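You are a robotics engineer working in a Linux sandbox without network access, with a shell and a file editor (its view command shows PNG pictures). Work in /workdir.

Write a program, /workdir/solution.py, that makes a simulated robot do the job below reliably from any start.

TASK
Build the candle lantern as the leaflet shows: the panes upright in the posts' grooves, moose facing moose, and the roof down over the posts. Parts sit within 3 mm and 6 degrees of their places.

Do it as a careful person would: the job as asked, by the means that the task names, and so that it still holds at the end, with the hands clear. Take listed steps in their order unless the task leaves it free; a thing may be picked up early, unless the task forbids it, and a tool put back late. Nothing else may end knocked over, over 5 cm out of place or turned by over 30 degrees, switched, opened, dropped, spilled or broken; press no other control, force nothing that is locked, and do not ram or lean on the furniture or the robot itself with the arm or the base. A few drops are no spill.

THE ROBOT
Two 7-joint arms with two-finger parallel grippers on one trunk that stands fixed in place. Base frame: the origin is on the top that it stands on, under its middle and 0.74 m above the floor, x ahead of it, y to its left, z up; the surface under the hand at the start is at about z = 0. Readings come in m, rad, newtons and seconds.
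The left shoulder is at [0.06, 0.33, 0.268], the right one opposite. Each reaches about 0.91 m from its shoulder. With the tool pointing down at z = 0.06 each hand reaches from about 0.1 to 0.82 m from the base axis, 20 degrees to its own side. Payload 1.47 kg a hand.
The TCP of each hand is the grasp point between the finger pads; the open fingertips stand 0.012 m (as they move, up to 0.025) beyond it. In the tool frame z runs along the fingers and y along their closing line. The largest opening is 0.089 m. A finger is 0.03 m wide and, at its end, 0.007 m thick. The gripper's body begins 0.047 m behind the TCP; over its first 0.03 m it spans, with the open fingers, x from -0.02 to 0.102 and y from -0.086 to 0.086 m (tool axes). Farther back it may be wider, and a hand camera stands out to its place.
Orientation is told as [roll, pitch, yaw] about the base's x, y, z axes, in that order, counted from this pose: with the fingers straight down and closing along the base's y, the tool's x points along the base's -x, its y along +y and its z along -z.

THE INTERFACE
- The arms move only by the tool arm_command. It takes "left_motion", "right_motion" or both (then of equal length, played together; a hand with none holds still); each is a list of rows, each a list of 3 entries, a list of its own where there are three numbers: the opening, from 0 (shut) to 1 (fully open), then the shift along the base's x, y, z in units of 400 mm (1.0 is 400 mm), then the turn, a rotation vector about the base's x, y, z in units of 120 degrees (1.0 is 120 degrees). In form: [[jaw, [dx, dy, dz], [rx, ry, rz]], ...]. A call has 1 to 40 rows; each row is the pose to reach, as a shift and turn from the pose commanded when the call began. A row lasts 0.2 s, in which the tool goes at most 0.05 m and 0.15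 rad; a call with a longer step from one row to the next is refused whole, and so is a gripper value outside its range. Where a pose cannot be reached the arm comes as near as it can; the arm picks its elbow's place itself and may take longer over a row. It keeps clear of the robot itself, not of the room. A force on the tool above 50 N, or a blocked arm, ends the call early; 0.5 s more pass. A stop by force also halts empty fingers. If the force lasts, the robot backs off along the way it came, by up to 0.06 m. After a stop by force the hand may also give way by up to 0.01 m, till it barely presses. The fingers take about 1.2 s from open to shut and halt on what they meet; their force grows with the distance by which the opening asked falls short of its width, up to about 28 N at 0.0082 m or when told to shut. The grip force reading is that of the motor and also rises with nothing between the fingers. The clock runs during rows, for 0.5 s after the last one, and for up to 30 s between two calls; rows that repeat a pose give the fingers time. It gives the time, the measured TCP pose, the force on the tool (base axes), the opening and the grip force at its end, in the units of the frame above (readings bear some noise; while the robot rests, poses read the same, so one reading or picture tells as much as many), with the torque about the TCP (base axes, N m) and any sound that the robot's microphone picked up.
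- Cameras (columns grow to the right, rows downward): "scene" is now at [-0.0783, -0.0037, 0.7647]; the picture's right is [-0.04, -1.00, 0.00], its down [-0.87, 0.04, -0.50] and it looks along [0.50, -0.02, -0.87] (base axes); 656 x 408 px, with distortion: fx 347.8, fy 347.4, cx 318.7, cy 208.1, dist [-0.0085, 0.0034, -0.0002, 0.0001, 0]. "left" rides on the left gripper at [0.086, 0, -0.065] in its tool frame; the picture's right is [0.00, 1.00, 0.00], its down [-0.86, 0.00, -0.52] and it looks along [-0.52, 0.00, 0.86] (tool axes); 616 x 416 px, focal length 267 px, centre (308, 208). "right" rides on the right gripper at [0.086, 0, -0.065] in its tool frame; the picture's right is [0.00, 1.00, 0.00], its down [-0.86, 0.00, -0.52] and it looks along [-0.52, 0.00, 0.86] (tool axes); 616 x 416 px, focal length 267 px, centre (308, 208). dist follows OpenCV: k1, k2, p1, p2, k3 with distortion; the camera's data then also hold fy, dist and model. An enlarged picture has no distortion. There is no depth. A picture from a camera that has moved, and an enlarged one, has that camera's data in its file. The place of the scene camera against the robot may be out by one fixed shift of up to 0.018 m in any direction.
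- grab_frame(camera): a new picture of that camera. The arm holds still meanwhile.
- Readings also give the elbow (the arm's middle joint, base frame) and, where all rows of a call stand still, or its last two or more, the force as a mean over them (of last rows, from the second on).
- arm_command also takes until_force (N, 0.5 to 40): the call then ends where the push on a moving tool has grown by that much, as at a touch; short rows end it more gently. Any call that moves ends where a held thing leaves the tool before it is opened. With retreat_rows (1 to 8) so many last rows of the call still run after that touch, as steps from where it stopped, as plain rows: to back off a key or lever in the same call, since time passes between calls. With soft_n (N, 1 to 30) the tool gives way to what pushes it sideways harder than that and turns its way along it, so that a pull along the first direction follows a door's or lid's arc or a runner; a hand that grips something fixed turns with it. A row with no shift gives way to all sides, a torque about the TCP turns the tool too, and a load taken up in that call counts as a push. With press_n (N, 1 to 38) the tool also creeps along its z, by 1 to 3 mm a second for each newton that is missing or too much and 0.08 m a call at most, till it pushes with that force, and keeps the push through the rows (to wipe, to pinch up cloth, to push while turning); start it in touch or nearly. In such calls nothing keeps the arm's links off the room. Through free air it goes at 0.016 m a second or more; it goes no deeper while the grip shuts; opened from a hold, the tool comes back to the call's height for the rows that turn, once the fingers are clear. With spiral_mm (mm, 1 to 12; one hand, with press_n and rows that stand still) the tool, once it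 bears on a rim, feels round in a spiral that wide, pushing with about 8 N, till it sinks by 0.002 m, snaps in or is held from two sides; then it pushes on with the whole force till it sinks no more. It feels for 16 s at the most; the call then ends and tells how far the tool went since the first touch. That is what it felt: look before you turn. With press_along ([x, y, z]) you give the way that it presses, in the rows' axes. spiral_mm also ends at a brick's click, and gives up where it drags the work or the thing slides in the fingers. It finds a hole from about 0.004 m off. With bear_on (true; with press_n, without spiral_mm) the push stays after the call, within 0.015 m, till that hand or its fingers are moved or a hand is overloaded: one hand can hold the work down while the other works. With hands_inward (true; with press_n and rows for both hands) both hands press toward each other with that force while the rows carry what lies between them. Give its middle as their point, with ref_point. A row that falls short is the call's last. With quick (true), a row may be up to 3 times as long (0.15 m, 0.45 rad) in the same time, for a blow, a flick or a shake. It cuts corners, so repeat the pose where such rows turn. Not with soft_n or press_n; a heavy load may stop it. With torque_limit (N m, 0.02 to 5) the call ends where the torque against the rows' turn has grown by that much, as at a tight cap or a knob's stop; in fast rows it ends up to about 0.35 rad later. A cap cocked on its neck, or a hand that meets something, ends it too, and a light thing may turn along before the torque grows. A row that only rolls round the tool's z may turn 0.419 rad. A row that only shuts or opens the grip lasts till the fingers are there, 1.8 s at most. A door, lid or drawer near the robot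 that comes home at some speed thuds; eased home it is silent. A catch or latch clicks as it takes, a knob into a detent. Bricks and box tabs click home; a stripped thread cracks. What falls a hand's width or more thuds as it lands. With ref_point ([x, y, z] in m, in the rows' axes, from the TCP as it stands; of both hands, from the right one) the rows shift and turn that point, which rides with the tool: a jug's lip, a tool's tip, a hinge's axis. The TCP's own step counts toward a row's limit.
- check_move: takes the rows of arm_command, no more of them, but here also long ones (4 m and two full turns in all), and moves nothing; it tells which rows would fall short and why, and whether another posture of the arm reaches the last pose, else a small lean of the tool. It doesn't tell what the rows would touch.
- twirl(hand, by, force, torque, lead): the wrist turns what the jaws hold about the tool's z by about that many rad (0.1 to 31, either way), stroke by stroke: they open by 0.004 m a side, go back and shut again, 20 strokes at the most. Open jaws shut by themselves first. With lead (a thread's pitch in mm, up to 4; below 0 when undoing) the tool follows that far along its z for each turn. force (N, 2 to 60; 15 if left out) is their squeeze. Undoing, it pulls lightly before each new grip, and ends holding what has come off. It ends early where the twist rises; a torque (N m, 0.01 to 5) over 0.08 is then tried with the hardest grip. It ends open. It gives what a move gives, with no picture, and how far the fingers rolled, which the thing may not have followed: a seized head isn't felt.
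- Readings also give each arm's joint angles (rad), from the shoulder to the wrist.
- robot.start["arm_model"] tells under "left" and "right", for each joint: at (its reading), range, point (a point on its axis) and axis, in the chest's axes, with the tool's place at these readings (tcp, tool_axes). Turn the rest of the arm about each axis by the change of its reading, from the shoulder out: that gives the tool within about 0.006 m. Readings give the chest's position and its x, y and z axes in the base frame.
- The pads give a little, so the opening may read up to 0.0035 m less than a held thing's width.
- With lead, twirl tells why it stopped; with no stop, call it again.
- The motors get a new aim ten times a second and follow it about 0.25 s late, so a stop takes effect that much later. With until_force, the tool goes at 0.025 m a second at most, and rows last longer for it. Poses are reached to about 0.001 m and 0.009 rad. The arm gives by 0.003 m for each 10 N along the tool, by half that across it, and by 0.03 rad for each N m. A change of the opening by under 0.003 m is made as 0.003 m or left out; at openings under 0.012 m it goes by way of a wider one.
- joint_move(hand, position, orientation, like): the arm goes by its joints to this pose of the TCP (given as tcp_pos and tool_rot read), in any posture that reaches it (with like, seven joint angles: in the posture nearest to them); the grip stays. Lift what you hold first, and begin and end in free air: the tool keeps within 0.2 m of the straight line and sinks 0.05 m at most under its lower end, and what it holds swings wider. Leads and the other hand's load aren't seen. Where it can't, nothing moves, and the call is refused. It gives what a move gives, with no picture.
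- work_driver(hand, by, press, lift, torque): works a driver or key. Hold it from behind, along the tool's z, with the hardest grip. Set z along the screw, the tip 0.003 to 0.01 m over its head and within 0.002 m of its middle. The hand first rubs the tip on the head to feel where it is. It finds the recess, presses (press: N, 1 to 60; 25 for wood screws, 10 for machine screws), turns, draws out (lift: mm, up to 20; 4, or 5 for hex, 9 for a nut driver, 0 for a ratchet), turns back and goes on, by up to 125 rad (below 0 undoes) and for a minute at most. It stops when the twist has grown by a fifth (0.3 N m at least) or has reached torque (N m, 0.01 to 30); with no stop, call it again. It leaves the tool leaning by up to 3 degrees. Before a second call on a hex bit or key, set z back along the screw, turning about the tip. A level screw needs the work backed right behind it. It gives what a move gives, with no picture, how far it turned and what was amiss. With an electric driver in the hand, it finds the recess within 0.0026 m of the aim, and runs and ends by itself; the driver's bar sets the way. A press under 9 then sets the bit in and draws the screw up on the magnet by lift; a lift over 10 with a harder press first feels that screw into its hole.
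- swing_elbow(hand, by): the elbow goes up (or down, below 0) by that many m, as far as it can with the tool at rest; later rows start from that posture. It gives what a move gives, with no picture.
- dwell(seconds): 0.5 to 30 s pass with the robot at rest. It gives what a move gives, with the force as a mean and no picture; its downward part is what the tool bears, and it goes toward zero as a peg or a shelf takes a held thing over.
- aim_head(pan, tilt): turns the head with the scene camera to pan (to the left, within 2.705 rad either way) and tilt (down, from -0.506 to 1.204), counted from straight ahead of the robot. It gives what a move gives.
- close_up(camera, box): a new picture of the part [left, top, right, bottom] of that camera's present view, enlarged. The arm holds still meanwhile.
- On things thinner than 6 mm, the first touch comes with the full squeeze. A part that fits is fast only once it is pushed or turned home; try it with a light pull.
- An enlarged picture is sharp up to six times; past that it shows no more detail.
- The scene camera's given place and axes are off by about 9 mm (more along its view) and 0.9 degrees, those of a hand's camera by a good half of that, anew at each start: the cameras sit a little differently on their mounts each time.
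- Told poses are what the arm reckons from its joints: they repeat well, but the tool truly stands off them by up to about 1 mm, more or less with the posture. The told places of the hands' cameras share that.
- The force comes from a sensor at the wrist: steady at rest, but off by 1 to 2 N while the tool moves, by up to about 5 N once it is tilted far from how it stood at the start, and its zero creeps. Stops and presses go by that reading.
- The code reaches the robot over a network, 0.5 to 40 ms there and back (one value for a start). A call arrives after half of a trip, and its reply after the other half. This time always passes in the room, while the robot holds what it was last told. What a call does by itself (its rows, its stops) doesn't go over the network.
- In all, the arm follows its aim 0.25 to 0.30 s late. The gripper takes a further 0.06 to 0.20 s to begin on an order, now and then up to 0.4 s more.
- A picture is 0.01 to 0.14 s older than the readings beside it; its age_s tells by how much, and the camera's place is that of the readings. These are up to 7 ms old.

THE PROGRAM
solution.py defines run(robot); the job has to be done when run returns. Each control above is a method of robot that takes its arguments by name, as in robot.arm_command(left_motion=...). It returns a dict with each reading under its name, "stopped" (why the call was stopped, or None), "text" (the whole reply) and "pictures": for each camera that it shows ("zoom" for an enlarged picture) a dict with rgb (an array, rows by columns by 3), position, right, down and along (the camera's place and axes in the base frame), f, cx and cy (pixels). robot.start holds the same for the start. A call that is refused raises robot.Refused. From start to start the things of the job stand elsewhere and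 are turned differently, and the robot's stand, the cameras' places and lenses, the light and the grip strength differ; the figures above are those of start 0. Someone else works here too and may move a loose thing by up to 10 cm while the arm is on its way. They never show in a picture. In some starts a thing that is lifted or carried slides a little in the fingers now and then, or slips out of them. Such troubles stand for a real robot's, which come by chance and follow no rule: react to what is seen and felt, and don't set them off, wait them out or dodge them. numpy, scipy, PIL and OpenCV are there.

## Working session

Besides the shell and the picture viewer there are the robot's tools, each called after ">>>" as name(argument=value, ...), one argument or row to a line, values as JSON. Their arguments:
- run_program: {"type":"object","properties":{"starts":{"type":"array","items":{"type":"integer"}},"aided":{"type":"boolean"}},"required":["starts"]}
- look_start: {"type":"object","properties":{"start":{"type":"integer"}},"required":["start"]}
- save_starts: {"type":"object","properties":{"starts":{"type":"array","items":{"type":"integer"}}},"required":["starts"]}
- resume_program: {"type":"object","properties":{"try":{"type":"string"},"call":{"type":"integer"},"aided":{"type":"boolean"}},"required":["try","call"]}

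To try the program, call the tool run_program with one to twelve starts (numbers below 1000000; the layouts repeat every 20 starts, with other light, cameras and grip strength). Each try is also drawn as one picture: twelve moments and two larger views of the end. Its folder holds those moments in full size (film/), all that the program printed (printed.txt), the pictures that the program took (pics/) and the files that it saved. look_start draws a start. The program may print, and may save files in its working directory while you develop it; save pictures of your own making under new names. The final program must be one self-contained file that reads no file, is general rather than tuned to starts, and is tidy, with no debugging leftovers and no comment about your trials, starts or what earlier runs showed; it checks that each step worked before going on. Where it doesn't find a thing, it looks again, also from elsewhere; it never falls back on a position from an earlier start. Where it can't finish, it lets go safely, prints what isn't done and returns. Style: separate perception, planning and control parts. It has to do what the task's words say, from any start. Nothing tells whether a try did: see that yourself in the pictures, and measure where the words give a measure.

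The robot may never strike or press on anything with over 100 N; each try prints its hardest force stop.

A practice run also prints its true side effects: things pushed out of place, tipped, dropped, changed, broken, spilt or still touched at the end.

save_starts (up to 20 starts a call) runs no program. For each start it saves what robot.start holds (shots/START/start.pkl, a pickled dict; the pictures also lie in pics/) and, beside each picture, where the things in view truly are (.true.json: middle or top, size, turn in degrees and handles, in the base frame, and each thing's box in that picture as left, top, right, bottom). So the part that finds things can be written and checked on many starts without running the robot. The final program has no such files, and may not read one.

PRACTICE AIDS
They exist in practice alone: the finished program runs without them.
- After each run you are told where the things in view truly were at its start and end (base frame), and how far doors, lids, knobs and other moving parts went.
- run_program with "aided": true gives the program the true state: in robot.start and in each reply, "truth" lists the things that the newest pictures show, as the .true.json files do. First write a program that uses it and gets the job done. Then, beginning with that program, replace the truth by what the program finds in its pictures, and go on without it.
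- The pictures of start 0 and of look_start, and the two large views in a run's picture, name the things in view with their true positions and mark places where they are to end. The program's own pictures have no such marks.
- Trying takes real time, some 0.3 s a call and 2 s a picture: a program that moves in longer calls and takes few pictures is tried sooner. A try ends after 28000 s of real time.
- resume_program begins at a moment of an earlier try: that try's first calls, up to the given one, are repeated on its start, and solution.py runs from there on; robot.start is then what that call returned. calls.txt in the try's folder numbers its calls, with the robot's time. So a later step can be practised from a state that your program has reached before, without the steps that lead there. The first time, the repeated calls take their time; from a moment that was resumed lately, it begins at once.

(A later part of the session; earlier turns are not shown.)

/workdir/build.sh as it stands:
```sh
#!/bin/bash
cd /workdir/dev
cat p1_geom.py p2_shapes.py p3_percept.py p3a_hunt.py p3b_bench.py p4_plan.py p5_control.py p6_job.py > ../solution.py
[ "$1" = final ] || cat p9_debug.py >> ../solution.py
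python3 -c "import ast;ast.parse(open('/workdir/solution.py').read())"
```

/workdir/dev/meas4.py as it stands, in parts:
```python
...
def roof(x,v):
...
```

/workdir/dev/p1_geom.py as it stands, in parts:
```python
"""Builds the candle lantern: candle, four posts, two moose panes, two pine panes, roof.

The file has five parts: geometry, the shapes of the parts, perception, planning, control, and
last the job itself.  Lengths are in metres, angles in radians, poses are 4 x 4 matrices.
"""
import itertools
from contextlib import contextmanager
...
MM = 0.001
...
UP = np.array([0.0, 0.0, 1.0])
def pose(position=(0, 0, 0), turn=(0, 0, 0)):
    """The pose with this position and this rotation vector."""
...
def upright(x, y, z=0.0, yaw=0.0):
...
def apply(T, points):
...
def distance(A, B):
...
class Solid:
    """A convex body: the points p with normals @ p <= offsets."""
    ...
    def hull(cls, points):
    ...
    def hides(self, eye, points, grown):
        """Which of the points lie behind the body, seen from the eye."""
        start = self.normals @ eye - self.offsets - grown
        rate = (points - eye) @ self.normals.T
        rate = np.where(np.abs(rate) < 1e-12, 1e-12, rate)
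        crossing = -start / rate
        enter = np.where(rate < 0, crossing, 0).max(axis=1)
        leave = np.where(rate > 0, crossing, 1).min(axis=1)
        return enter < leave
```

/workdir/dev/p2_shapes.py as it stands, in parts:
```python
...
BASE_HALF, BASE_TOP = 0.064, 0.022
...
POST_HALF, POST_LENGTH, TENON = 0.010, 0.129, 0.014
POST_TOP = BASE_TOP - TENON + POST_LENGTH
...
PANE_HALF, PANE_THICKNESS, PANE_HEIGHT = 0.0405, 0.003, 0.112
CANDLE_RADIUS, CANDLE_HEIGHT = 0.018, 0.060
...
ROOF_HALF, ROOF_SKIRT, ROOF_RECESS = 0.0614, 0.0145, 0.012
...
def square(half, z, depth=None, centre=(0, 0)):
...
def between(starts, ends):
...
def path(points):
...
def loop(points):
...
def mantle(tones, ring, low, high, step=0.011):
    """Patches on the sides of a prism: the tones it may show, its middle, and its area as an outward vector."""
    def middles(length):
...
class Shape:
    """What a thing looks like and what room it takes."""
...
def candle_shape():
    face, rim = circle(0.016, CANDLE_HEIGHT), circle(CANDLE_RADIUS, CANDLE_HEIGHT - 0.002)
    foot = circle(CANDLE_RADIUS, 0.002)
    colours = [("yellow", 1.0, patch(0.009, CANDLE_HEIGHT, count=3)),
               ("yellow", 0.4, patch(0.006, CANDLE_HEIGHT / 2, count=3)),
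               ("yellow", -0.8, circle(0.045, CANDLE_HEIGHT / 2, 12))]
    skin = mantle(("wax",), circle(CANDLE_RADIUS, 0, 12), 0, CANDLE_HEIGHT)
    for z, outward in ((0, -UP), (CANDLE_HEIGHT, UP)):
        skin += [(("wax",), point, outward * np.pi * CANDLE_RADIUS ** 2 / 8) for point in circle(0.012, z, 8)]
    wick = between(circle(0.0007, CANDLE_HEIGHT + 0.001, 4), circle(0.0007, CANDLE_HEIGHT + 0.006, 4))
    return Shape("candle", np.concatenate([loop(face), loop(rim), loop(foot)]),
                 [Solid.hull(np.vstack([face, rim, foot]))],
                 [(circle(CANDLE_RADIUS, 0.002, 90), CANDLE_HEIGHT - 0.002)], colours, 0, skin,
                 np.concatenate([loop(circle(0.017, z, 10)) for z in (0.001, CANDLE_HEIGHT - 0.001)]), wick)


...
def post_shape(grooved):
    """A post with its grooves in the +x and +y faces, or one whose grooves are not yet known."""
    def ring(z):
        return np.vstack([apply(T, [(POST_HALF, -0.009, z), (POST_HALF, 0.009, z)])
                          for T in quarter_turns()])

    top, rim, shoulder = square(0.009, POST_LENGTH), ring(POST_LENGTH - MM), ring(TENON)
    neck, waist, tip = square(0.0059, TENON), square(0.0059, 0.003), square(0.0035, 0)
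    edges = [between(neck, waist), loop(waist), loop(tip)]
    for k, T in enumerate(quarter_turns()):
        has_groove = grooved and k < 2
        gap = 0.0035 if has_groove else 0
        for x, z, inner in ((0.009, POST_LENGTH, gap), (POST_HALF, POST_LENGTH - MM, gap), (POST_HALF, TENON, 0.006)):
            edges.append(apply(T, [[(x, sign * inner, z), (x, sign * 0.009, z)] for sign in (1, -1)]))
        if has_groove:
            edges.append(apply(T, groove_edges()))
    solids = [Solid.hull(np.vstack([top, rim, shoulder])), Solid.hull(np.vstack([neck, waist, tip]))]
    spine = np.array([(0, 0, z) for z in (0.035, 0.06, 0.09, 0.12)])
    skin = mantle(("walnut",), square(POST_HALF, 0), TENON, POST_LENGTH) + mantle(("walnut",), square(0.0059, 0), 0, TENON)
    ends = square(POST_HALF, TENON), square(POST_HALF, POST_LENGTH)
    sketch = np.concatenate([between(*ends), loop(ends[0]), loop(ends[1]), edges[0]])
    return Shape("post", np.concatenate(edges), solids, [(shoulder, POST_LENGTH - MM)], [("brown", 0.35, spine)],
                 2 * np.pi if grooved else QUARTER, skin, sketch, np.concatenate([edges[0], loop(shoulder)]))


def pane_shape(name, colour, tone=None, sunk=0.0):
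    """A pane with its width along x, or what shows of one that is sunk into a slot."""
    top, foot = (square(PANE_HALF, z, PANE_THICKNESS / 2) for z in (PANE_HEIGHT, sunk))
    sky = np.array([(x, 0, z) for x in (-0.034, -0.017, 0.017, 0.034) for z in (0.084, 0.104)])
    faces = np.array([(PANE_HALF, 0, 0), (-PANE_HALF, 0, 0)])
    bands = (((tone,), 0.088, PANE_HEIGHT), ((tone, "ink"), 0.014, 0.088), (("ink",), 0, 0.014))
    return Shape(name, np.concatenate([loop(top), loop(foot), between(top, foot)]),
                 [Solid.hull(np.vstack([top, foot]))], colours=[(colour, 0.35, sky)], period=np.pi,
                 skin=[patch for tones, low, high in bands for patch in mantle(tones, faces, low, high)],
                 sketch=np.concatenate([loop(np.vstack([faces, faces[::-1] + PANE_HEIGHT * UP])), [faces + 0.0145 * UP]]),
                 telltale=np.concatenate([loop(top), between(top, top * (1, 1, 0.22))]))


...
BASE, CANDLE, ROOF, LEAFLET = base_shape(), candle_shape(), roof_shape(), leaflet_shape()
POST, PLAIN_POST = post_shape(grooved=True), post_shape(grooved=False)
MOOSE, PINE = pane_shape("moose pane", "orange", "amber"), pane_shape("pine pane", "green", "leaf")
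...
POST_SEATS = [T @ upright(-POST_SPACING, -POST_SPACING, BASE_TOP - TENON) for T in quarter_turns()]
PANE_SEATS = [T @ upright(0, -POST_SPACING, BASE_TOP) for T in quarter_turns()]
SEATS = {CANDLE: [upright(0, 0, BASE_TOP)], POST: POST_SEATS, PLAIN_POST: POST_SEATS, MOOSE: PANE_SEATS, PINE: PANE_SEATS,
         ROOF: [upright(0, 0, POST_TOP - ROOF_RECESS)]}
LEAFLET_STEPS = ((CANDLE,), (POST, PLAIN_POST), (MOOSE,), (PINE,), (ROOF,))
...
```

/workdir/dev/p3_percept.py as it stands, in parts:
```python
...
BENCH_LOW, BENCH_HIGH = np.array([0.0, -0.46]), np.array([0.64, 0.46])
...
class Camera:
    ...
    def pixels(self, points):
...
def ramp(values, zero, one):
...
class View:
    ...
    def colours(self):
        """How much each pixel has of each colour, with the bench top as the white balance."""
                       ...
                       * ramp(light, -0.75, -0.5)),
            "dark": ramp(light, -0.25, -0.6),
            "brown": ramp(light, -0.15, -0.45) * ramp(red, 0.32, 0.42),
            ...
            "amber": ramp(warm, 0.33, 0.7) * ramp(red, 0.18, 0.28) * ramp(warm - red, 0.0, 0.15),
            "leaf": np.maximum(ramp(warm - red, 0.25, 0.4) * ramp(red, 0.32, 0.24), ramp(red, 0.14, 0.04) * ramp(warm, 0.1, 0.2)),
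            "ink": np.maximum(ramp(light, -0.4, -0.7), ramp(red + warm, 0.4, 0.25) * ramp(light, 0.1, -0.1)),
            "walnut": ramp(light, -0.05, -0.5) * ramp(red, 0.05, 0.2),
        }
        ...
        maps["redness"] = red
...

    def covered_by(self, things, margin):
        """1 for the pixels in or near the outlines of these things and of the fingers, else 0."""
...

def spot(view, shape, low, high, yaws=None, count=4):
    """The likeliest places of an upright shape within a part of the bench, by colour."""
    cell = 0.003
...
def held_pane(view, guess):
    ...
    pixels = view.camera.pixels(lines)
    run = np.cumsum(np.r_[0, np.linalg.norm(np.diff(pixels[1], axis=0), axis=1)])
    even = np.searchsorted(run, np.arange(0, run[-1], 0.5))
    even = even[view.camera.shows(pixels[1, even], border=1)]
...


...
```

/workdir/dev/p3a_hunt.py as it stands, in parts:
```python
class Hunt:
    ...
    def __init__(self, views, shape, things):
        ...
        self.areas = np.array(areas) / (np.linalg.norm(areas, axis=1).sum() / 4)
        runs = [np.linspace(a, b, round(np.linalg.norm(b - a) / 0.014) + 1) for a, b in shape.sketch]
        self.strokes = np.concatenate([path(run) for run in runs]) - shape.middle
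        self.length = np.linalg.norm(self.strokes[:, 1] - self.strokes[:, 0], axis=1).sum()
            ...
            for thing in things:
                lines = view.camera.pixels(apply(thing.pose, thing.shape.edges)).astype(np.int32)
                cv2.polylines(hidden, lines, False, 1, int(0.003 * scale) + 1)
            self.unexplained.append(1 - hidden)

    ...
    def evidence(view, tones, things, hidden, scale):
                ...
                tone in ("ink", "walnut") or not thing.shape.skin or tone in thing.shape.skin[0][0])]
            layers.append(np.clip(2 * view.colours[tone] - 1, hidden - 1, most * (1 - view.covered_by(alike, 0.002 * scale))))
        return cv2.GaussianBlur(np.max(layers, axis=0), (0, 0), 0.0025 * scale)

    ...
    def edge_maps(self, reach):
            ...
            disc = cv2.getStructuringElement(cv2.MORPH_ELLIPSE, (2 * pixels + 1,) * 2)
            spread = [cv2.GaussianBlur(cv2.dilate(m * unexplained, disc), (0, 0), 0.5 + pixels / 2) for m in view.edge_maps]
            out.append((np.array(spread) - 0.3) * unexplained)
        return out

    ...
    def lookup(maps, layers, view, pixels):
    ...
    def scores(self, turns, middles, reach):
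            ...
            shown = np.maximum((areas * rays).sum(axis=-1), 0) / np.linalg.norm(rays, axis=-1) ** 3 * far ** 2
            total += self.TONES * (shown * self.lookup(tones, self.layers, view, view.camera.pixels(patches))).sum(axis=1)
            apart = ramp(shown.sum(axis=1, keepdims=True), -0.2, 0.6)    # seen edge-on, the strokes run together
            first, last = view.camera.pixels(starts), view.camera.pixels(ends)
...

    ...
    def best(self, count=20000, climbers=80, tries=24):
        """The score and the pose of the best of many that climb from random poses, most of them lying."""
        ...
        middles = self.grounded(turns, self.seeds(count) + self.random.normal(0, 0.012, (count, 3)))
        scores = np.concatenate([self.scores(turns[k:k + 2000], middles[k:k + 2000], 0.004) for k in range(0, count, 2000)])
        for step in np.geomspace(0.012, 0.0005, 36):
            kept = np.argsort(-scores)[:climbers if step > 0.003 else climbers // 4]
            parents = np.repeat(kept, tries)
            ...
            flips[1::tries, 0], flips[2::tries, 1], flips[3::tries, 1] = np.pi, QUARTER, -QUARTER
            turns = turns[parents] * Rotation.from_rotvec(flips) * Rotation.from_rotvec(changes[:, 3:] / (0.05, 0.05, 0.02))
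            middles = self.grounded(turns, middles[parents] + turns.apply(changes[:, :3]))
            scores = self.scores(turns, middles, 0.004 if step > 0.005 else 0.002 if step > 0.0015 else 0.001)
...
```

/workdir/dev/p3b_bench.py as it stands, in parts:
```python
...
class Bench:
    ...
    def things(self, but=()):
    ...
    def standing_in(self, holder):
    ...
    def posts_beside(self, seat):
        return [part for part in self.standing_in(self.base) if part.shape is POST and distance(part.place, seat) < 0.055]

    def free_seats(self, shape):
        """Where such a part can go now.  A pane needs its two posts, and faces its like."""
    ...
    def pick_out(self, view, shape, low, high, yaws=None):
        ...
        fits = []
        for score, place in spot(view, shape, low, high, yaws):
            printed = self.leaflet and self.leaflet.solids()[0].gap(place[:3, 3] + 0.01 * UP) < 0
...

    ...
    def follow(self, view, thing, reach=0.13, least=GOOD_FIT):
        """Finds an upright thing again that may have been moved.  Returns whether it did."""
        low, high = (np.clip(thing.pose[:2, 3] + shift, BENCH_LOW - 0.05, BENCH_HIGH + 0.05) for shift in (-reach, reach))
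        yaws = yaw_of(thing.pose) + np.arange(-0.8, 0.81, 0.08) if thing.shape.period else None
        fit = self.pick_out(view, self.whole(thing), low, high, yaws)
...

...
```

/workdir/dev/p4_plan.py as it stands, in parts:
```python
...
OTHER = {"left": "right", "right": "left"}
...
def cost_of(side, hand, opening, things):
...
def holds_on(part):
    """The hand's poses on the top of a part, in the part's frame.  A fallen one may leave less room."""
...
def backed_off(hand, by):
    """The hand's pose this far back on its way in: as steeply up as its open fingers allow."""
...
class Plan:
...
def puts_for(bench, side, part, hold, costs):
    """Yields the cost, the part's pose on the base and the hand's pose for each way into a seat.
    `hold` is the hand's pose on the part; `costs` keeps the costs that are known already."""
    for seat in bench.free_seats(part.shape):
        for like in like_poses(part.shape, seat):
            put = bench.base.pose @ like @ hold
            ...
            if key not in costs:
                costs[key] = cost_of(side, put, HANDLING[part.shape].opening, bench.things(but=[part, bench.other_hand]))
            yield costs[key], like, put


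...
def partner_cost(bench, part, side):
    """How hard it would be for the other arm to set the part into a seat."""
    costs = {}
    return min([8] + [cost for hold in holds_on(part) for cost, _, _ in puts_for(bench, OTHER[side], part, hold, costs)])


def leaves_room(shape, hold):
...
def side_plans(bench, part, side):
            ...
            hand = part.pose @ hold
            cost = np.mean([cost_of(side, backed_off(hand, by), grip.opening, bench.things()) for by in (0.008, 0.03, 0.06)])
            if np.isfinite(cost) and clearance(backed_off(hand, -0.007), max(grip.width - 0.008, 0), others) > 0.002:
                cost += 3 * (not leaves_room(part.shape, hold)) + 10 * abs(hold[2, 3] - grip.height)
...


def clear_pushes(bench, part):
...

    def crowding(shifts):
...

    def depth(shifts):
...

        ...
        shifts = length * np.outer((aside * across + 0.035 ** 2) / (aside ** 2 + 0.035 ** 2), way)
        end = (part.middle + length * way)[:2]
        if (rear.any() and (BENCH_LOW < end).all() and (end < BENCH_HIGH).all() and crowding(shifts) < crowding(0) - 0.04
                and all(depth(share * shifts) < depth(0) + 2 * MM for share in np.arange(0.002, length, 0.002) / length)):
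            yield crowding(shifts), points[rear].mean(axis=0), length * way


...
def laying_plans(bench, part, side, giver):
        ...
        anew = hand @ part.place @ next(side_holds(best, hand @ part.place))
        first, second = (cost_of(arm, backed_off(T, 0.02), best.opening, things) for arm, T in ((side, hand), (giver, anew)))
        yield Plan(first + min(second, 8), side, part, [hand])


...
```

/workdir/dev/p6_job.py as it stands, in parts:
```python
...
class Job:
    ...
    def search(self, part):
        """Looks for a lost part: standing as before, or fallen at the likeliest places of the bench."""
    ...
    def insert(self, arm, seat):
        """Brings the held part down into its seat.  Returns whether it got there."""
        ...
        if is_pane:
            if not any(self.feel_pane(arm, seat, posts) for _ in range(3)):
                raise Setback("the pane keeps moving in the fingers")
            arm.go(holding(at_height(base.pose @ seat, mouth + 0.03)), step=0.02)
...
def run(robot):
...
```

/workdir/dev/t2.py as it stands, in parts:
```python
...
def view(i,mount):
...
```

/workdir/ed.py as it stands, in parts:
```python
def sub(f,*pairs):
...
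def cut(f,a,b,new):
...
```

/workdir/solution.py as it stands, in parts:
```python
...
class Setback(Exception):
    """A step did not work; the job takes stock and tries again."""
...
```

```bash
cd /workdir && python3 - <<'E'
import glob,re,collections
ok=collections.defaultdict(list); bad=[]
for f in sorted(glob.glob('runs/02[0-7]_*/log.txt'))+sorted(glob.glob('runs/01[6-9]_*/log.txt')):
    L=open(f).read().split('\n')
    for i,l in enumerate(L):
        if 'PICK_BY_TOP' in l:
            for j in range(i+1,min(i+6,len(L))):
                m=re.search(r'fit v\d+ (.*) s(\d\.\d\d) n(\d+).* d (\[.*?\])',L[j])
                if m:
                    if 'SETBACK' in L[j+1]: bad.append((f[5:16],m[1],m[2],m[4]))
                    else: ok[m[1]].append(float(m[2]))
                    break
import numpy as np
for k,v in ok.items(): print(k,len(v),np.percentile(v,[0,2,10,50]).round(2))
for b in bad: print(b)
E
```

```text
candle 54 [0.57 0.65 0.69 0.94]
post 119 [0.82 0.87 0.9  0.95]
moose pane 52 [0.59 0.61 0.7  0.82]
pine pane 48 [0.56 0.59 0.62 0.77]
roof 25 [0.63 0.63 0.66 0.72]
base 2 [0.86 0.86 0.87 0.9 ]
('024_start3/', 'pine pane', '0.50', '[-0.   1.3 -0. ]')
('024_start3/', 'pine pane', '0.52', '[-0.  -0.6 -0. ]')
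('024_start3/', 'pine pane', '0.44', '[ 0.   1.8 -0. ]')
('024_start3/', 'pine pane', '0.47', '[-0.   1.9 -0. ]')
('024_start3/', 'pine pane', '0.46', '[-0.   1.7 -0. ]')
('024_start3/', 'pine pane', '0.36', '[ 0.  -2.4 -0. ]')
('024_start4/', 'candle', '0.52', '[-0.9  0.6  0. ]')
('024_start4/', 'pine pane', '0.48', '[-0. -3. -0.]')
('024_start4/', 'pine pane', '0.34', '[ 0.  -0.4 -0. ]')
('024_start4/', 'pine pane', '0.48', '[-0.  -1.8 -0. ]')
('024_start4/', 'pine pane', '0.52', '[ 0.  -0.2 -0. ]')
('024_start4/', 'pine pane', '0.38', '[ 0.  -1.8 -0. ]')
('024_start4/', 'pine pane', '0.46', '[-0.  -0.9 -0. ]')
('026_start5/', 'pine pane', '0.48', '[-0.  -1.2 -0. ]')
('026_start6/', 'roof', '0.50', '[ 3.7 -0.3 -0. ]')
('027_start22', 'moose pane', '0.51', '[-0.  -3.3  0. ]')
('027_start7/', 'candle', '0.47', '[-2.7 -1.5  0. ]')
('027_start8/', 'candle', '0.47', '[ 0.  -0.9  0. ]')
('027_start8/', 'candle', '0.54', '[-0.1 -0.3  0. ]')
```

```bash
cd /workdir && ./ctx 027_start7 'SETBACK the left arm falls short' 10 1 1 | cut -c1-220; echo ------; ./ctx 027_start23 'SETBACK the left arm falls short' 10 1 1 | cut -c1-220; echo -----; ./ctx 027_start7 'keeps moving' 24 1 1 | cut -c1-200
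```

```text
c110 r 5 [303.9 -101.4 394.8] [-0.033, -0.073, -2.672] F [0.5, 0.1, 0.2] w 0.058 e0.49 
c110 PICK_BY_TOP right 
c111 r 12 g6 [303.1 -100.3 339.8] [-0.033, -0.075, -2.674] F [0.1, 0.3, 0.2] w 0.058 e0.47 
c112 TRUE in hand pillar candle [17.15 0.33 -9.53] tilt 5 yaw -136
c112 fit v27 candle s0.96 n209 [297.6 -100.7 277.2] y-33.6 r[-6. 83.] d [0.1 -0.3 -0.7] [-2. -2. -0.]
c113 r 2 [303. -100.3 339.7] [-0.033, -0.075, -2.674] F [0.2, 0.9, 0.5] w 0.0356 e0.47 
c114 l 2 [290.9 -99. 290.3] [-1.687, -1.553, 1.527] F [-0.1, -0.1, 0.9] w 0.058 e0.56 
c115 l 6 [239.7 -90.7 290.6] [-1.695, -1.553, 1.532] F [0.0, -0.2, 0.8] w 0.058 e0.56 SHORT
c115 TEXT left hand out of reach, approached as far as the arm can: row 6 (row 6: the arm would meet the robot's body; short by 0.003 m and 0.0 rad)
c117 r 12 [399.7 -319.8 480. ] [0.004, -0.002, 2.201] F [0.1, 0.4, -0.2] w 0.0356 e0.52 
c117 SETBACK the left arm falls short
c117 TAKE_STOCK
------
c318 r 3 [300.7 -100.9 408.2] [-0.004, 0.006, 2.974] F [-0.2, 0.5, -0.1] w 0.0396 e0.55 
c318 PICK_BY_TOP right 
c319 r 11 g6 [300.9 -100.6 353.1] [-0.004, 0.004, 2.974] F [-0.4, 0.4, 0.1] w 0.0396 e0.54 
c320 TRUE in hand grooved post [6.06 0.25 -16.76] tilt 0 yaw 11
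c320 fit v45 post s0.98 n186 [301.3 -100.2 231. ] y170.6 r[2. -4.] d [0.4 0.1 -0.7] [0. 2. 2.]
c321 r 2 [300.9 -100.5 353.2] [-0.005, 0.006, 2.974] F [-0.3, 1.5, 0.2] w 0.02 e0.54 
c322 l 2 [285.6 -98.1 290.1] [0.266, -1.567, -0.429] F [-2.2, -0.1, -1.0] w 0.04 e0.56 
c323 l 6 [240.1 -90.5 290.7] [0.276, -1.567, -0.44] F [-2.5, 0.1, -1.1] w 0.04 e0.56 SHORT
c323 TEXT left hand out of reach, approached as far as the arm can: row 6 (row 6: the arm would meet the robot's body; short by 0.009 m and 0.0 rad)
c325 r 8 [399.8 -320.8 480.2] [0.002, 0.002, 2.199] F [-0.4, 0.6, -0.6] w 0.02 e0.55 
c325 SETBACK the left arm falls short
c325 TAKE_STOCK
-----
c580 FEEL_PANE right 
c581 r 4 [257.3 87. 277.4] [0.0, 0.0, -2.431] F [-0.2, 0.2, -0.5] w 0.0028 e0.54 
c582 r 40 g3 [257.7 87.3 242.3] [0.0, -0.002, -2.431] F [0.2, 0.3, 0.3] w 0.0028 e0.54 TOUCH row 38
c583 r 2 [257.1 86.9 260.1] [0.002, -0.002, -2.431] F [0.2, 0.3, -0.6] w 0.0028 e0.54 
c584 r 2 [235.7 69.2 260.5] [0.0, 0.0, -2.431] F [0.3, 0.4, -0.2] w 0.0028 e0.54 
c585 r 36 g3 [236.5 69.3 249.4] [0.0, 0.0, -2.431] F [0.5, 0.1, 0.0] w 0.0028 e0.54 TOUCH row 14
c586 r 2 [235.9 68.9 267.1] [0.0, -0.002, -2.431] F [0.3, 0.4, -0.8] w 0.0028 e0.54 
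c586 grip [22.3 0. -103.2] y-0.0 r[0. -248.]
c586 FEEL_PANE right 
c587 r 3 [253.7 84.7 267.7] [0.0, 0.248, -2.431] F [0.0, 0.4, -0.5] w 0.0028 e0.52 
c588 r 37 g3 [254. 84.5 254.9] [0.002, 0.244, -2.431] F [0.2, 0.4, 0.4] w 0.0028 e0.52 TOUCH row 16
c589 r 2 [253.7 84.1 272.5] [0.002, 0.244, -2.43] F [0.1, 0.7, -0.5] w 0.0028 e0.52 
c590 r 2 [233.3 66.2 273.1] [-0.002, 0.251, -2.431] F [0.7, 0.5, -0.5] w 0.0028 e0.51 
c591 r 40 g3 [233.4 66.4 249.8] [-0.002, 0.253, -2.431] F [-0.2, 0.4, 0.4] w 0.0028 e0.52 TOUCH row 27
c592 r 2 [232.8 66.3 267.4] [0.0, 0.253, -2.431] F [0.5, 0.6, -0.5] w 0.0028 e0.51 
c592 grip [5.5 0. -114. ] y-0.0 r[0. -59.]
c592 FEEL_PANE right 
c593 r 2 [256.7 86.7 268. ] [-0.002, 0.056, -2.428] F [0.1, 0.4, -0.6] w 0.0028 e0.54 
c594 r 29 g3 [256.7 86.7 250.3] [0.0, 0.057, -2.428] F [-0.1, 0.6, 0.5] w 0.0028 e0.54 TOUCH row 21
c595 r 2 [256. 86.2 267.9] [0.0, 0.057, -2.428] F [0.1, 0.3, -0.5] w 0.0028 e0.54 
c596 r 2 [235.2 67.9 268.2] [-0.002, 0.057, -2.43] F [0.3, 0.4, -0.4] w 0.0028 e0.54 
c597 r 30 g3 [235. 68.7 248.8] [0.0, 0.057, -2.428] F [0.3, 0.5, 0.2] w 0.0028 e0.54 TOUCH row 23
c598 r 2 [235.4 68.6 266.7] [0.0, 0.057, -2.428] F [0.2, 0.6, -0.6] w 0.0028 e0.54 
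c598 grip [0.1 0. -112.5] y0.0 r[0. -4.]
c598 SETBACK the pane keeps moving in the fingers
c598 TAKE_STOCK
```

```bash
cd /workdir && ./build.sh final && awk 'length>120 {print FILENAME": "FNR": "length}' dev/p[1-6]*.py; python3 - <<'E'
import ast,re,collections
src=open('/workdir/solution.py').read(); t=ast.parse(src)
defs=[]
for n in ast.walk(t):
    if isinstance(n,(ast.FunctionDef,ast.ClassDef)): defs.append(n.name)
for n in t.body:
    if isinstance(n,ast.Assign):
        for x in n.targets:
            for y in ast.walk(x):
                if isinstance(y,ast.Name): defs.append(y.id)
    if isinstance(n,(ast.Import,ast.ImportFrom)):
        defs+= [a.asname or a.name for a in n.names]
words=collections.Counter(re.findall(r'\w+',src))
print('unused',[d for d in defs if words[d]<2])
top={n.name for n in t.body if isinstance(n,(ast.FunctionDef,ast.ClassDef))}
for f in ast.walk(t):
    if isinstance(f,ast.FunctionDef):
        st={y.id for y in ast.walk(f) if isinstance(y,ast.Name) and isinstance(y.ctx,ast.Store)}|{a.arg for a in f.args.args}
        ld={y.id for y in ast.walk(f) if isinstance(y,ast.Name) and isinstance(y.ctx,ast.Load)}
        if st&top: print('shadow',f.name,st&top)
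        if st-ld-{'_','self','cls'}: print('unusedvar',f.name,st-ld-{'_','self','cls'})
attrs=collections.Counter(y.attr for y in ast.walk(t) if isinstance(y,ast.Attribute) and isinstance(y.ctx,ast.Load))
print('attrs',{y.attr for y in ast.walk(t) if isinstance(y,ast.Attribute) and isinstance(y.ctx,ast.Store) and not attrs[y.attr]})
E
grep -n '"white"\|"dark"\|"brown"\|"walnut"\|"print"' solution.py | cut -c1-60 | head -30; wc solution.py
```

```text
dev/p2_shapes.py: 181: 123
dev/p2_shapes.py: 197: 122
dev/p2_shapes.py: 264: 122
dev/p3_percept.py: 94: 130
dev/p3a_hunt.py: 38: 126
dev/p3a_hunt.py: 47: 124
dev/p3a_hunt.py: 64: 122
dev/p3a_hunt.py: 91: 124
dev/p3a_hunt.py: 99: 124
dev/p3b_bench.py: 32: 122
dev/p3b_bench.py: 97: 122
dev/p4_plan.py: 197: 121
dev/p4_plan.py: 218: 121
dev/p4_plan.py: 244: 125
dev/p4_plan.py: 271: 121
dev/p4_plan.py: 272: 122
dev/p4_plan.py: 315: 125
unused []
shadow candle_shape {'outward'}
shadow pane_shape {'patch'}
unusedvar spot {'score'}
shadow held_pane {'run'}
shadow offers {'spot'}
shadow laying_plans {'spot'}
shadow hides {'crossing'}
shadow __init__ {'run'}
shadow stow {'spot'}
attrs set()
272:               ("dark", 0.5, sockets), ("orange", 0.4, c
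318:    skin = mantle(("walnut",), square(POST_HALF, 0), TEN
321:    return Shape("post", np.concatenate(edges), solids, 
379:                 colours=[("white", 1.0, np.array(paper)
386:SLOTTED_PANE, PANE_END = pane_shape("pane", "print", sun
387:POST_RACK = rack_shape("post block", 0.052, 0.052, [("br
388:PANE_RACK = rack_shape("pane block", 0.100, 0.046, [("pr
561:            "dark": ramp(light, -0.25, -0.6),
562:            "brown": ramp(light, -0.15, -0.45) * ramp(re
565:            "white": ramp(np.abs(red) + np.abs(warm), 0.
570:            "walnut": ramp(light, -0.05, -0.5) * ramp(re
572:        maps["print"] = np.maximum(maps["orange"], maps[
949:                tone in ("ink", "walnut") or not thing.s
  2264  13159 112091 solution.py
```

```bash
cd /workdir && python3 - <<'E'
import sys,re; sys.path.insert(0,'/workdir')
from ed import *
cut('p1_geom.py', '"""Builds the candle lantern', 'import itertools', '''"""Builds the candle lantern: candle, four posts, two moose panes, two pine panes, roof.

The file's sections are: geometry, the shapes of the parts, perception, planning, control, and the
job itself.  Lengths are in metres, angles in radians, poses are 4 x 4 matrices.
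"""
''')
sub('p1_geom.py', '''        crossing = -start / rate
        enter = np.where(rate < 0, crossing, 0).max(axis=1)
        leave = np.where(rate > 0, crossing, 1).min(axis=1)''', '''        enter = np.where(rate < 0, -start / rate, 0).max(axis=1)
        leave = np.where(rate > 0, -start / rate, 1).min(axis=1)''')
sub('p2_shapes.py', '''    for z, outward in ((0, -UP), (CANDLE_HEIGHT, UP)):
        skin += [(("wax",), point, outward * np.pi''', '''    for z, normal in ((0, -UP), (CANDLE_HEIGHT, UP)):
        skin += [(("wax",), point, normal * np.pi''',
'''    skin = mantle(("walnut",), square(POST_HALF, 0), TENON, POST_LENGTH) + mantle(("walnut",), square(0.0059, 0), 0, TENON)
''', '''    skin = mantle(("walnut",), shoulder * (1, 1, 0), TENON, POST_LENGTH) + mantle(("walnut",), neck * (1, 1, 0), 0, TENON)
''')
sub('p2_shapes.py', '''    skin = mantle(("walnut",), shoulder * (1, 1, 0), TENON, POST_LENGTH) + mantle(("walnut",), neck * (1, 1, 0), 0, TENON)
''', '''    skin = (mantle(("walnut",), square(POST_HALF, 0), TENON, POST_LENGTH)
            + mantle(("walnut",), square(0.0059, 0), 0, TENON))
''',
'''    return Shape(name, np.concatenate([loop(top), loop(foot), between(top, foot)]),
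                 [Solid.hull(np.vstack([top, foot]))], colours=[(colour, 0.35, sky)], period=np.pi,
                 skin=[patch for tones, low, high in bands for patch in mantle(tones, faces, low, high)],
                 sketch=np.concatenate([loop(np.vstack([faces, faces[::-1] + PANE_HEIGHT * UP])), [faces + 0.0145 * UP]]),
''', '''    rim, horizon = np.vstack([faces, faces[::-1] + PANE_HEIGHT * UP]), faces + 0.0145 * UP
    return Shape(name, np.concatenate([loop(top), loop(foot), between(top, foot)]),
                 [Solid.hull(np.vstack([top, foot]))], colours=[(colour, 0.35, sky)], period=np.pi,
                 skin=[piece for tones, low, high in bands for piece in mantle(tones, faces, low, high)],
                 sketch=np.concatenate([loop(rim), [horizon]]),
''',
'''SEATS = {CANDLE: [upright(0, 0, BASE_TOP)], POST: POST_SEATS, PLAIN_POST: POST_SEATS, MOOSE: PANE_SEATS, PINE: PANE_SEATS,
         ROOF: [upright(0, 0, POST_TOP - ROOF_RECESS)]}''', '''SEATS = {CANDLE: [upright(0, 0, BASE_TOP)], POST: POST_SEATS, PLAIN_POST: POST_SEATS,
         MOOSE: PANE_SEATS, PINE: PANE_SEATS, ROOF: [upright(0, 0, POST_TOP - ROOF_RECESS)]}''')
sub('p3_percept.py', '''            "leaf": np.maximum(ramp(warm - red, 0.25, 0.4) * ramp(red, 0.32, 0.24), ramp(red, 0.14, 0.04) * ramp(warm, 0.1, 0.2)),
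''', '''            "leaf": np.maximum(ramp(warm - red, 0.25, 0.4) * ramp(red, 0.32, 0.24),
                               ramp(red, 0.14, 0.04) * ramp(warm, 0.1, 0.2)),
''',
'''    run = np.cumsum(np.r_[0, np.linalg.norm(np.diff(pixels[1], axis=0), axis=1)])
    even = np.searchsorted(run, np.arange(0, run[-1], 0.5))''', '''    along = np.cumsum(np.r_[0, np.linalg.norm(np.diff(pixels[1], axis=0), axis=1)])
    even = np.searchsorted(along, np.arange(0, along[-1], 0.5))''',
'def spot(view,', 'def likely_places(view,')
sub('p3b_bench.py', 'in spot(view,', 'in likely_places(view,',
'''        return [part for part in self.standing_in(self.base) if part.shape is POST and distance(part.place, seat) < 0.055]
''', '''        return [part for part in self.standing_in(self.base)
                if part.shape is POST and distance(part.place, seat) < 0.055]
''',
'''        low, high = (np.clip(thing.pose[:2, 3] + shift, BENCH_LOW - 0.05, BENCH_HIGH + 0.05) for shift in (-reach, reach))
''', '''        low, high = np.clip(thing.pose[:2, 3] + [[-reach], [reach]], BENCH_LOW - 0.05, BENCH_HIGH + 0.05)
''')
sub('p3a_hunt.py', '''        runs = [np.linspace(a, b, round(np.linalg.norm(b - a) / 0.014) + 1) for a, b in shape.sketch]
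        self.strokes = np.concatenate([path(run) for run in runs]) - shape.middle''', '''        lines = [np.linspace(a, b, round(np.linalg.norm(b - a) / 0.014) + 1) for a, b in shape.sketch]
        self.strokes = np.concatenate([path(line) for line in lines]) - shape.middle''',
'''                lines = view.camera.pixels(apply(thing.pose, thing.shape.edges)).astype(np.int32)
                cv2.polylines(hidden, lines,''', '''                edges = view.camera.pixels(apply(thing.pose, thing.shape.edges)).astype(np.int32)
                cv2.polylines(hidden, edges,''',
'''            layers.append(np.clip(2 * view.colours[tone] - 1, hidden - 1, most * (1 - view.covered_by(alike, 0.002 * scale))))
''', '''            ceiling = most * (1 - view.covered_by(alike, 0.002 * scale))
            layers.append(np.clip(2 * view.colours[tone] - 1, hidden - 1, ceiling))
''',
'''            spread = [cv2.GaussianBlur(cv2.dilate(m * unexplained, disc), (0, 0), 0.5 + pixels / 2) for m in view.edge_maps]
''', '''            spread = [cv2.GaussianBlur(cv2.dilate(edges * unexplained, disc), (0, 0), 0.5 + pixels / 2)
                      for edges in view.edge_maps]
''',
'''            total += self.TONES * (shown * self.lookup(tones, self.layers, view, view.camera.pixels(patches))).sum(axis=1)
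''', '''            agreement = self.lookup(tones, self.layers, view, view.camera.pixels(patches))
            total += self.TONES * (shown * agreement).sum(axis=1)
''',
'''        scores = np.concatenate([self.scores(turns[k:k + 2000], middles[k:k + 2000], 0.004) for k in range(0, count, 2000)])
''', '''        scores = np.concatenate([self.scores(turns[k:k + 2000], middles[k:k + 2000], 0.004)
                                 for k in range(0, count, 2000)])
''',
'''            turns = turns[parents] * Rotation.from_rotvec(flips) * Rotation.from_rotvec(changes[:, 3:] / (0.05, 0.05, 0.02))
''', '''            nudges = changes[:, 3:] / (0.05, 0.05, 0.02)
            turns = turns[parents] * Rotation.from_rotvec(flips) * Rotation.from_rotvec(nudges)
''')
sub('p4_plan.py', '''    for seat in bench.free_seats(part.shape):
        for like''', '''    things = bench.things(but=[part, bench.other_hand])
    for seat in bench.free_seats(part.shape):
        for like''',
'HANDLING[part.shape].opening, bench.things(but=[part, bench.other_hand]))', 'HANDLING[part.shape].opening, things)',
'''    costs = {}
    return min([8] + [cost for hold in holds_on(part) for cost, _, _ in puts_for(bench, OTHER[side], part, hold, costs)])
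''', '''    costs = {}
    puts = [put for hold in holds_on(part) for put in puts_for(bench, OTHER[side], part, hold, costs)]
    return min([8] + [cost for cost, _, _ in puts])
''',
'''            cost = np.mean([cost_of(side, backed_off(hand, by), grip.opening, bench.things()) for by in (0.008, 0.03, 0.06)])
''', '''            way_in = [backed_off(hand, by) for by in (0.06, 0.03, 0.008)]
            cost = np.mean([cost_of(side, T, grip.opening, bench.things()) for T in way_in])
''',
'''        end = (part.middle + length * way)[:2]
        if (rear.any() and (BENCH_LOW < end).all() and (end < BENCH_HIGH).all() and crowding(shifts) < crowding(0) - 0.04
                and all(depth(share * shifts) < depth(0) + 2 * MM for share in np.arange(0.002, length, 0.002) / length)):
''', '''        end, shares = (part.middle + length * way)[:2], np.arange(0.002, length, 0.002) / length
        if (rear.any() and ((BENCH_LOW < end) & (end < BENCH_HIGH)).all() and crowding(shifts) < crowding(0) - 0.04
                and all(depth(share * shifts) < depth(0) + 2 * MM for share in shares)):
''',
'''        first, second = (cost_of(arm, backed_off(T, 0.02), best.opening, things) for arm, T in ((side, hand), (giver, anew)))
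        yield Plan(first + min(second, 8), side, part, [hand])
''', '''        laying = cost_of(side, backed_off(hand, 0.02), best.opening, things)
        taking = cost_of(giver, backed_off(anew, 0.02), best.opening, things)
        yield Plan(laying + min(taking, 8), side, part, [hand])
''')
sub('p6_job.py', 'for _ in range(3)):\n                raise Setback("the pane keeps', 'for _ in range(4)):\n                raise Setback("the pane keeps')
E
grep -ln "spot(" dev/*.py; ./build.sh final; awk 'length>120 {print FILENAME": "FNR": "length}' dev/p[1-6]*.py; sed -n 1,16p solution.py; python3 -c "
import runpy; m=runpy.run_path('solution.py'); print('ok', len(m))"
```

```text
dev/t1.py
dev/t2.py
"""Builds the candle lantern: candle, four posts, two moose panes, two pine panes, roof.

The file's sections are: geometry, the shapes of the parts, perception, planning, control, and the
job itself.  Lengths are in metres, angles in radians, poses are 4 x 4 matrices.
"""
import itertools
from contextlib import contextmanager
from dataclasses import dataclass, field
from functools import cached_property, lru_cache

import cv2
import numpy as np
from scipy import ndimage
from scipy.optimize import least_squares
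from scipy.spatial import ConvexHull, KDTree
from scipy.spatial.transform import Rotation
ok 194
```

```bash
cd /workdir/dev && head -12 t11.py | cut -c1-160; (timeout 560 python3 t11.py 2>&1 | tail -3) & (timeout 560 python3 t18.py 2>&1 | tail -4); wait
```

```text
exec(open('dev/common.py').read())
from multiprocessing import Pool
def one(f):
    D=pickle.load(open(f,'rb')); views=[vw(d) for d in D['views']]; shape=SH[D['name']]; t=D['truth']
    if not t or (t['tilt']<5 and shape is not CANDLE): return None
    things=[Thing(SH[n],T) for n,T in D['known'] if n in SH and n!='mast']
    out=f[14:-4].replace('drop','')+' '+shape.name[:5]; res=[]
    for vs in (views[:1],views):
        t0=time.time(); s,T=Hunt(vs,shape,things).best(); d=(apply(T,shape.middle)-t['centre'])*1e3; l=np.degrees(lean_of(T))
        out+=' | s%.2f d%.0f'%(s,np.linalg.norm(d))+(' tilt %.0f/%.0f'%(l,t['tilt']) if len(vs)>1 else ''); res.append(np.linalg.norm(d))
    return shape.name,out,res[0]<60,res[1]<6 and min(abs(l-t['tilt']),abs(180-l-t['tilt']))<7,s,time.time()-t0
if __name__=='__main__':
  File "/workdir/dev/t18.py", line 1, in <module>
    exec(open('dev/common.py').read())
         ~~~~^^^^^^^^^^^^^^^^^
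FileNotFoundError: [Errno 2] No such file or directory: 'dev/common.py'
    exec(open('dev/common.py').read())
         ~~~~^^^^^^^^^^^^^^^^^
FileNotFoundError: [Errno 2] No such file or directory: 'dev/common.py'
```

```bash
cd /workdir && cat dev/common.py | cut -c1-200 | head; timeout 280 python3 dev/t11.py 2>&1 | tail -3 | cut -c1-300; timeout 280 python3 dev/t18.py 2>&1 | tail -4 | cut -c1-300
```

```text
import glob,pickle,json,re,time,sys
for _f in ('p1_geom','p2_shapes','p3_percept','p3a_hunt','p3b_bench','p4_plan','p5_control'): exec(open(f'/workdir/dev/{_f}.py').read())
from PIL import Image
np.set_printoptions(suppress=True,precision=3,linewidth=200)
def overlay(view,items,blockers=(),text=''):
    im=view.rgb.astype(np.uint8).copy()
    for shape,T in items:
        P,N=visible_edges(view.camera,shape,T,blockers,2000)
        if not len(P): continue
        uv=view.camera.pixels(apply(T,P)); off,found=view.nearest_edges(uv,N,1.5)
29/1 post | s0.93 d53 | s0.82 d18 tilt 98/100
scene ok 39 all ok 42 of 50 t4.3 scores [0.5  0.52 0.59 0.61 0.65 0.65 0.66 0.67 0.67 0.71 0.72 0.73 0.73 0.74 0.74 0.75 0.75 0.75 0.75 0.75 0.77 0.78 0.79 0.79 0.86 0.86 0.87 0.9  0.91 0.91 0.94 0.95 0.96 0.98 0.98 1.15 1.17 1.27 1.29
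 1.33 1.36 1.5 ]
025_start5/hunt422 post [460. 164.  11.] lean 90 | 99.0 n0 t1.9 alone 99.0 n0 | pushes 0 t2.0 []
025_start6/hunt200 post [358. 428.  12.] lean 89 | 18.5 n3 t1.3 alone 18.5 n3 | pushes 0 t0.0 []
77 [ 1.  7.  7.  7.  7.  7.  7.  7.  7.  7.  7.  8.  8.  8.  8.  8.  8.  8.  8.  8.  8.  8.  8.  8.  8.  9.  9.  9.  9.  9.  9.  9.  9.  9. 10. 10. 10. 10. 10. 10. 10. 10. 10. 10. 10. 11. 11. 11. 11.
 11. 11. 11. 12. 12. 12. 12. 12. 12. 12. 12. 12. 12. 12. 12. 13. 13. 13. 13. 13. 14. 14. 19. 99. 99. 99. 99. 99.]
```

```bash
cd /workdir && ./build.sh final && grep -c "_log\|_SEED\|truth" solution.py; tail -6 solution.py; rm -rf dev_bak_029; cp -r dev dev_bak_029; cp solution.py dev_bak_029/solution_final.py; md5sum solution.py
```

```text
0

def run(robot):
    job = Job(robot)
    done = job.work()
    job.wind_up()
    print("The lantern is built." if done else "Not done: " + ", ".join(job.missing()))
bebf0f0a9813e02f7ea6284c0af720aa  solution.py
```

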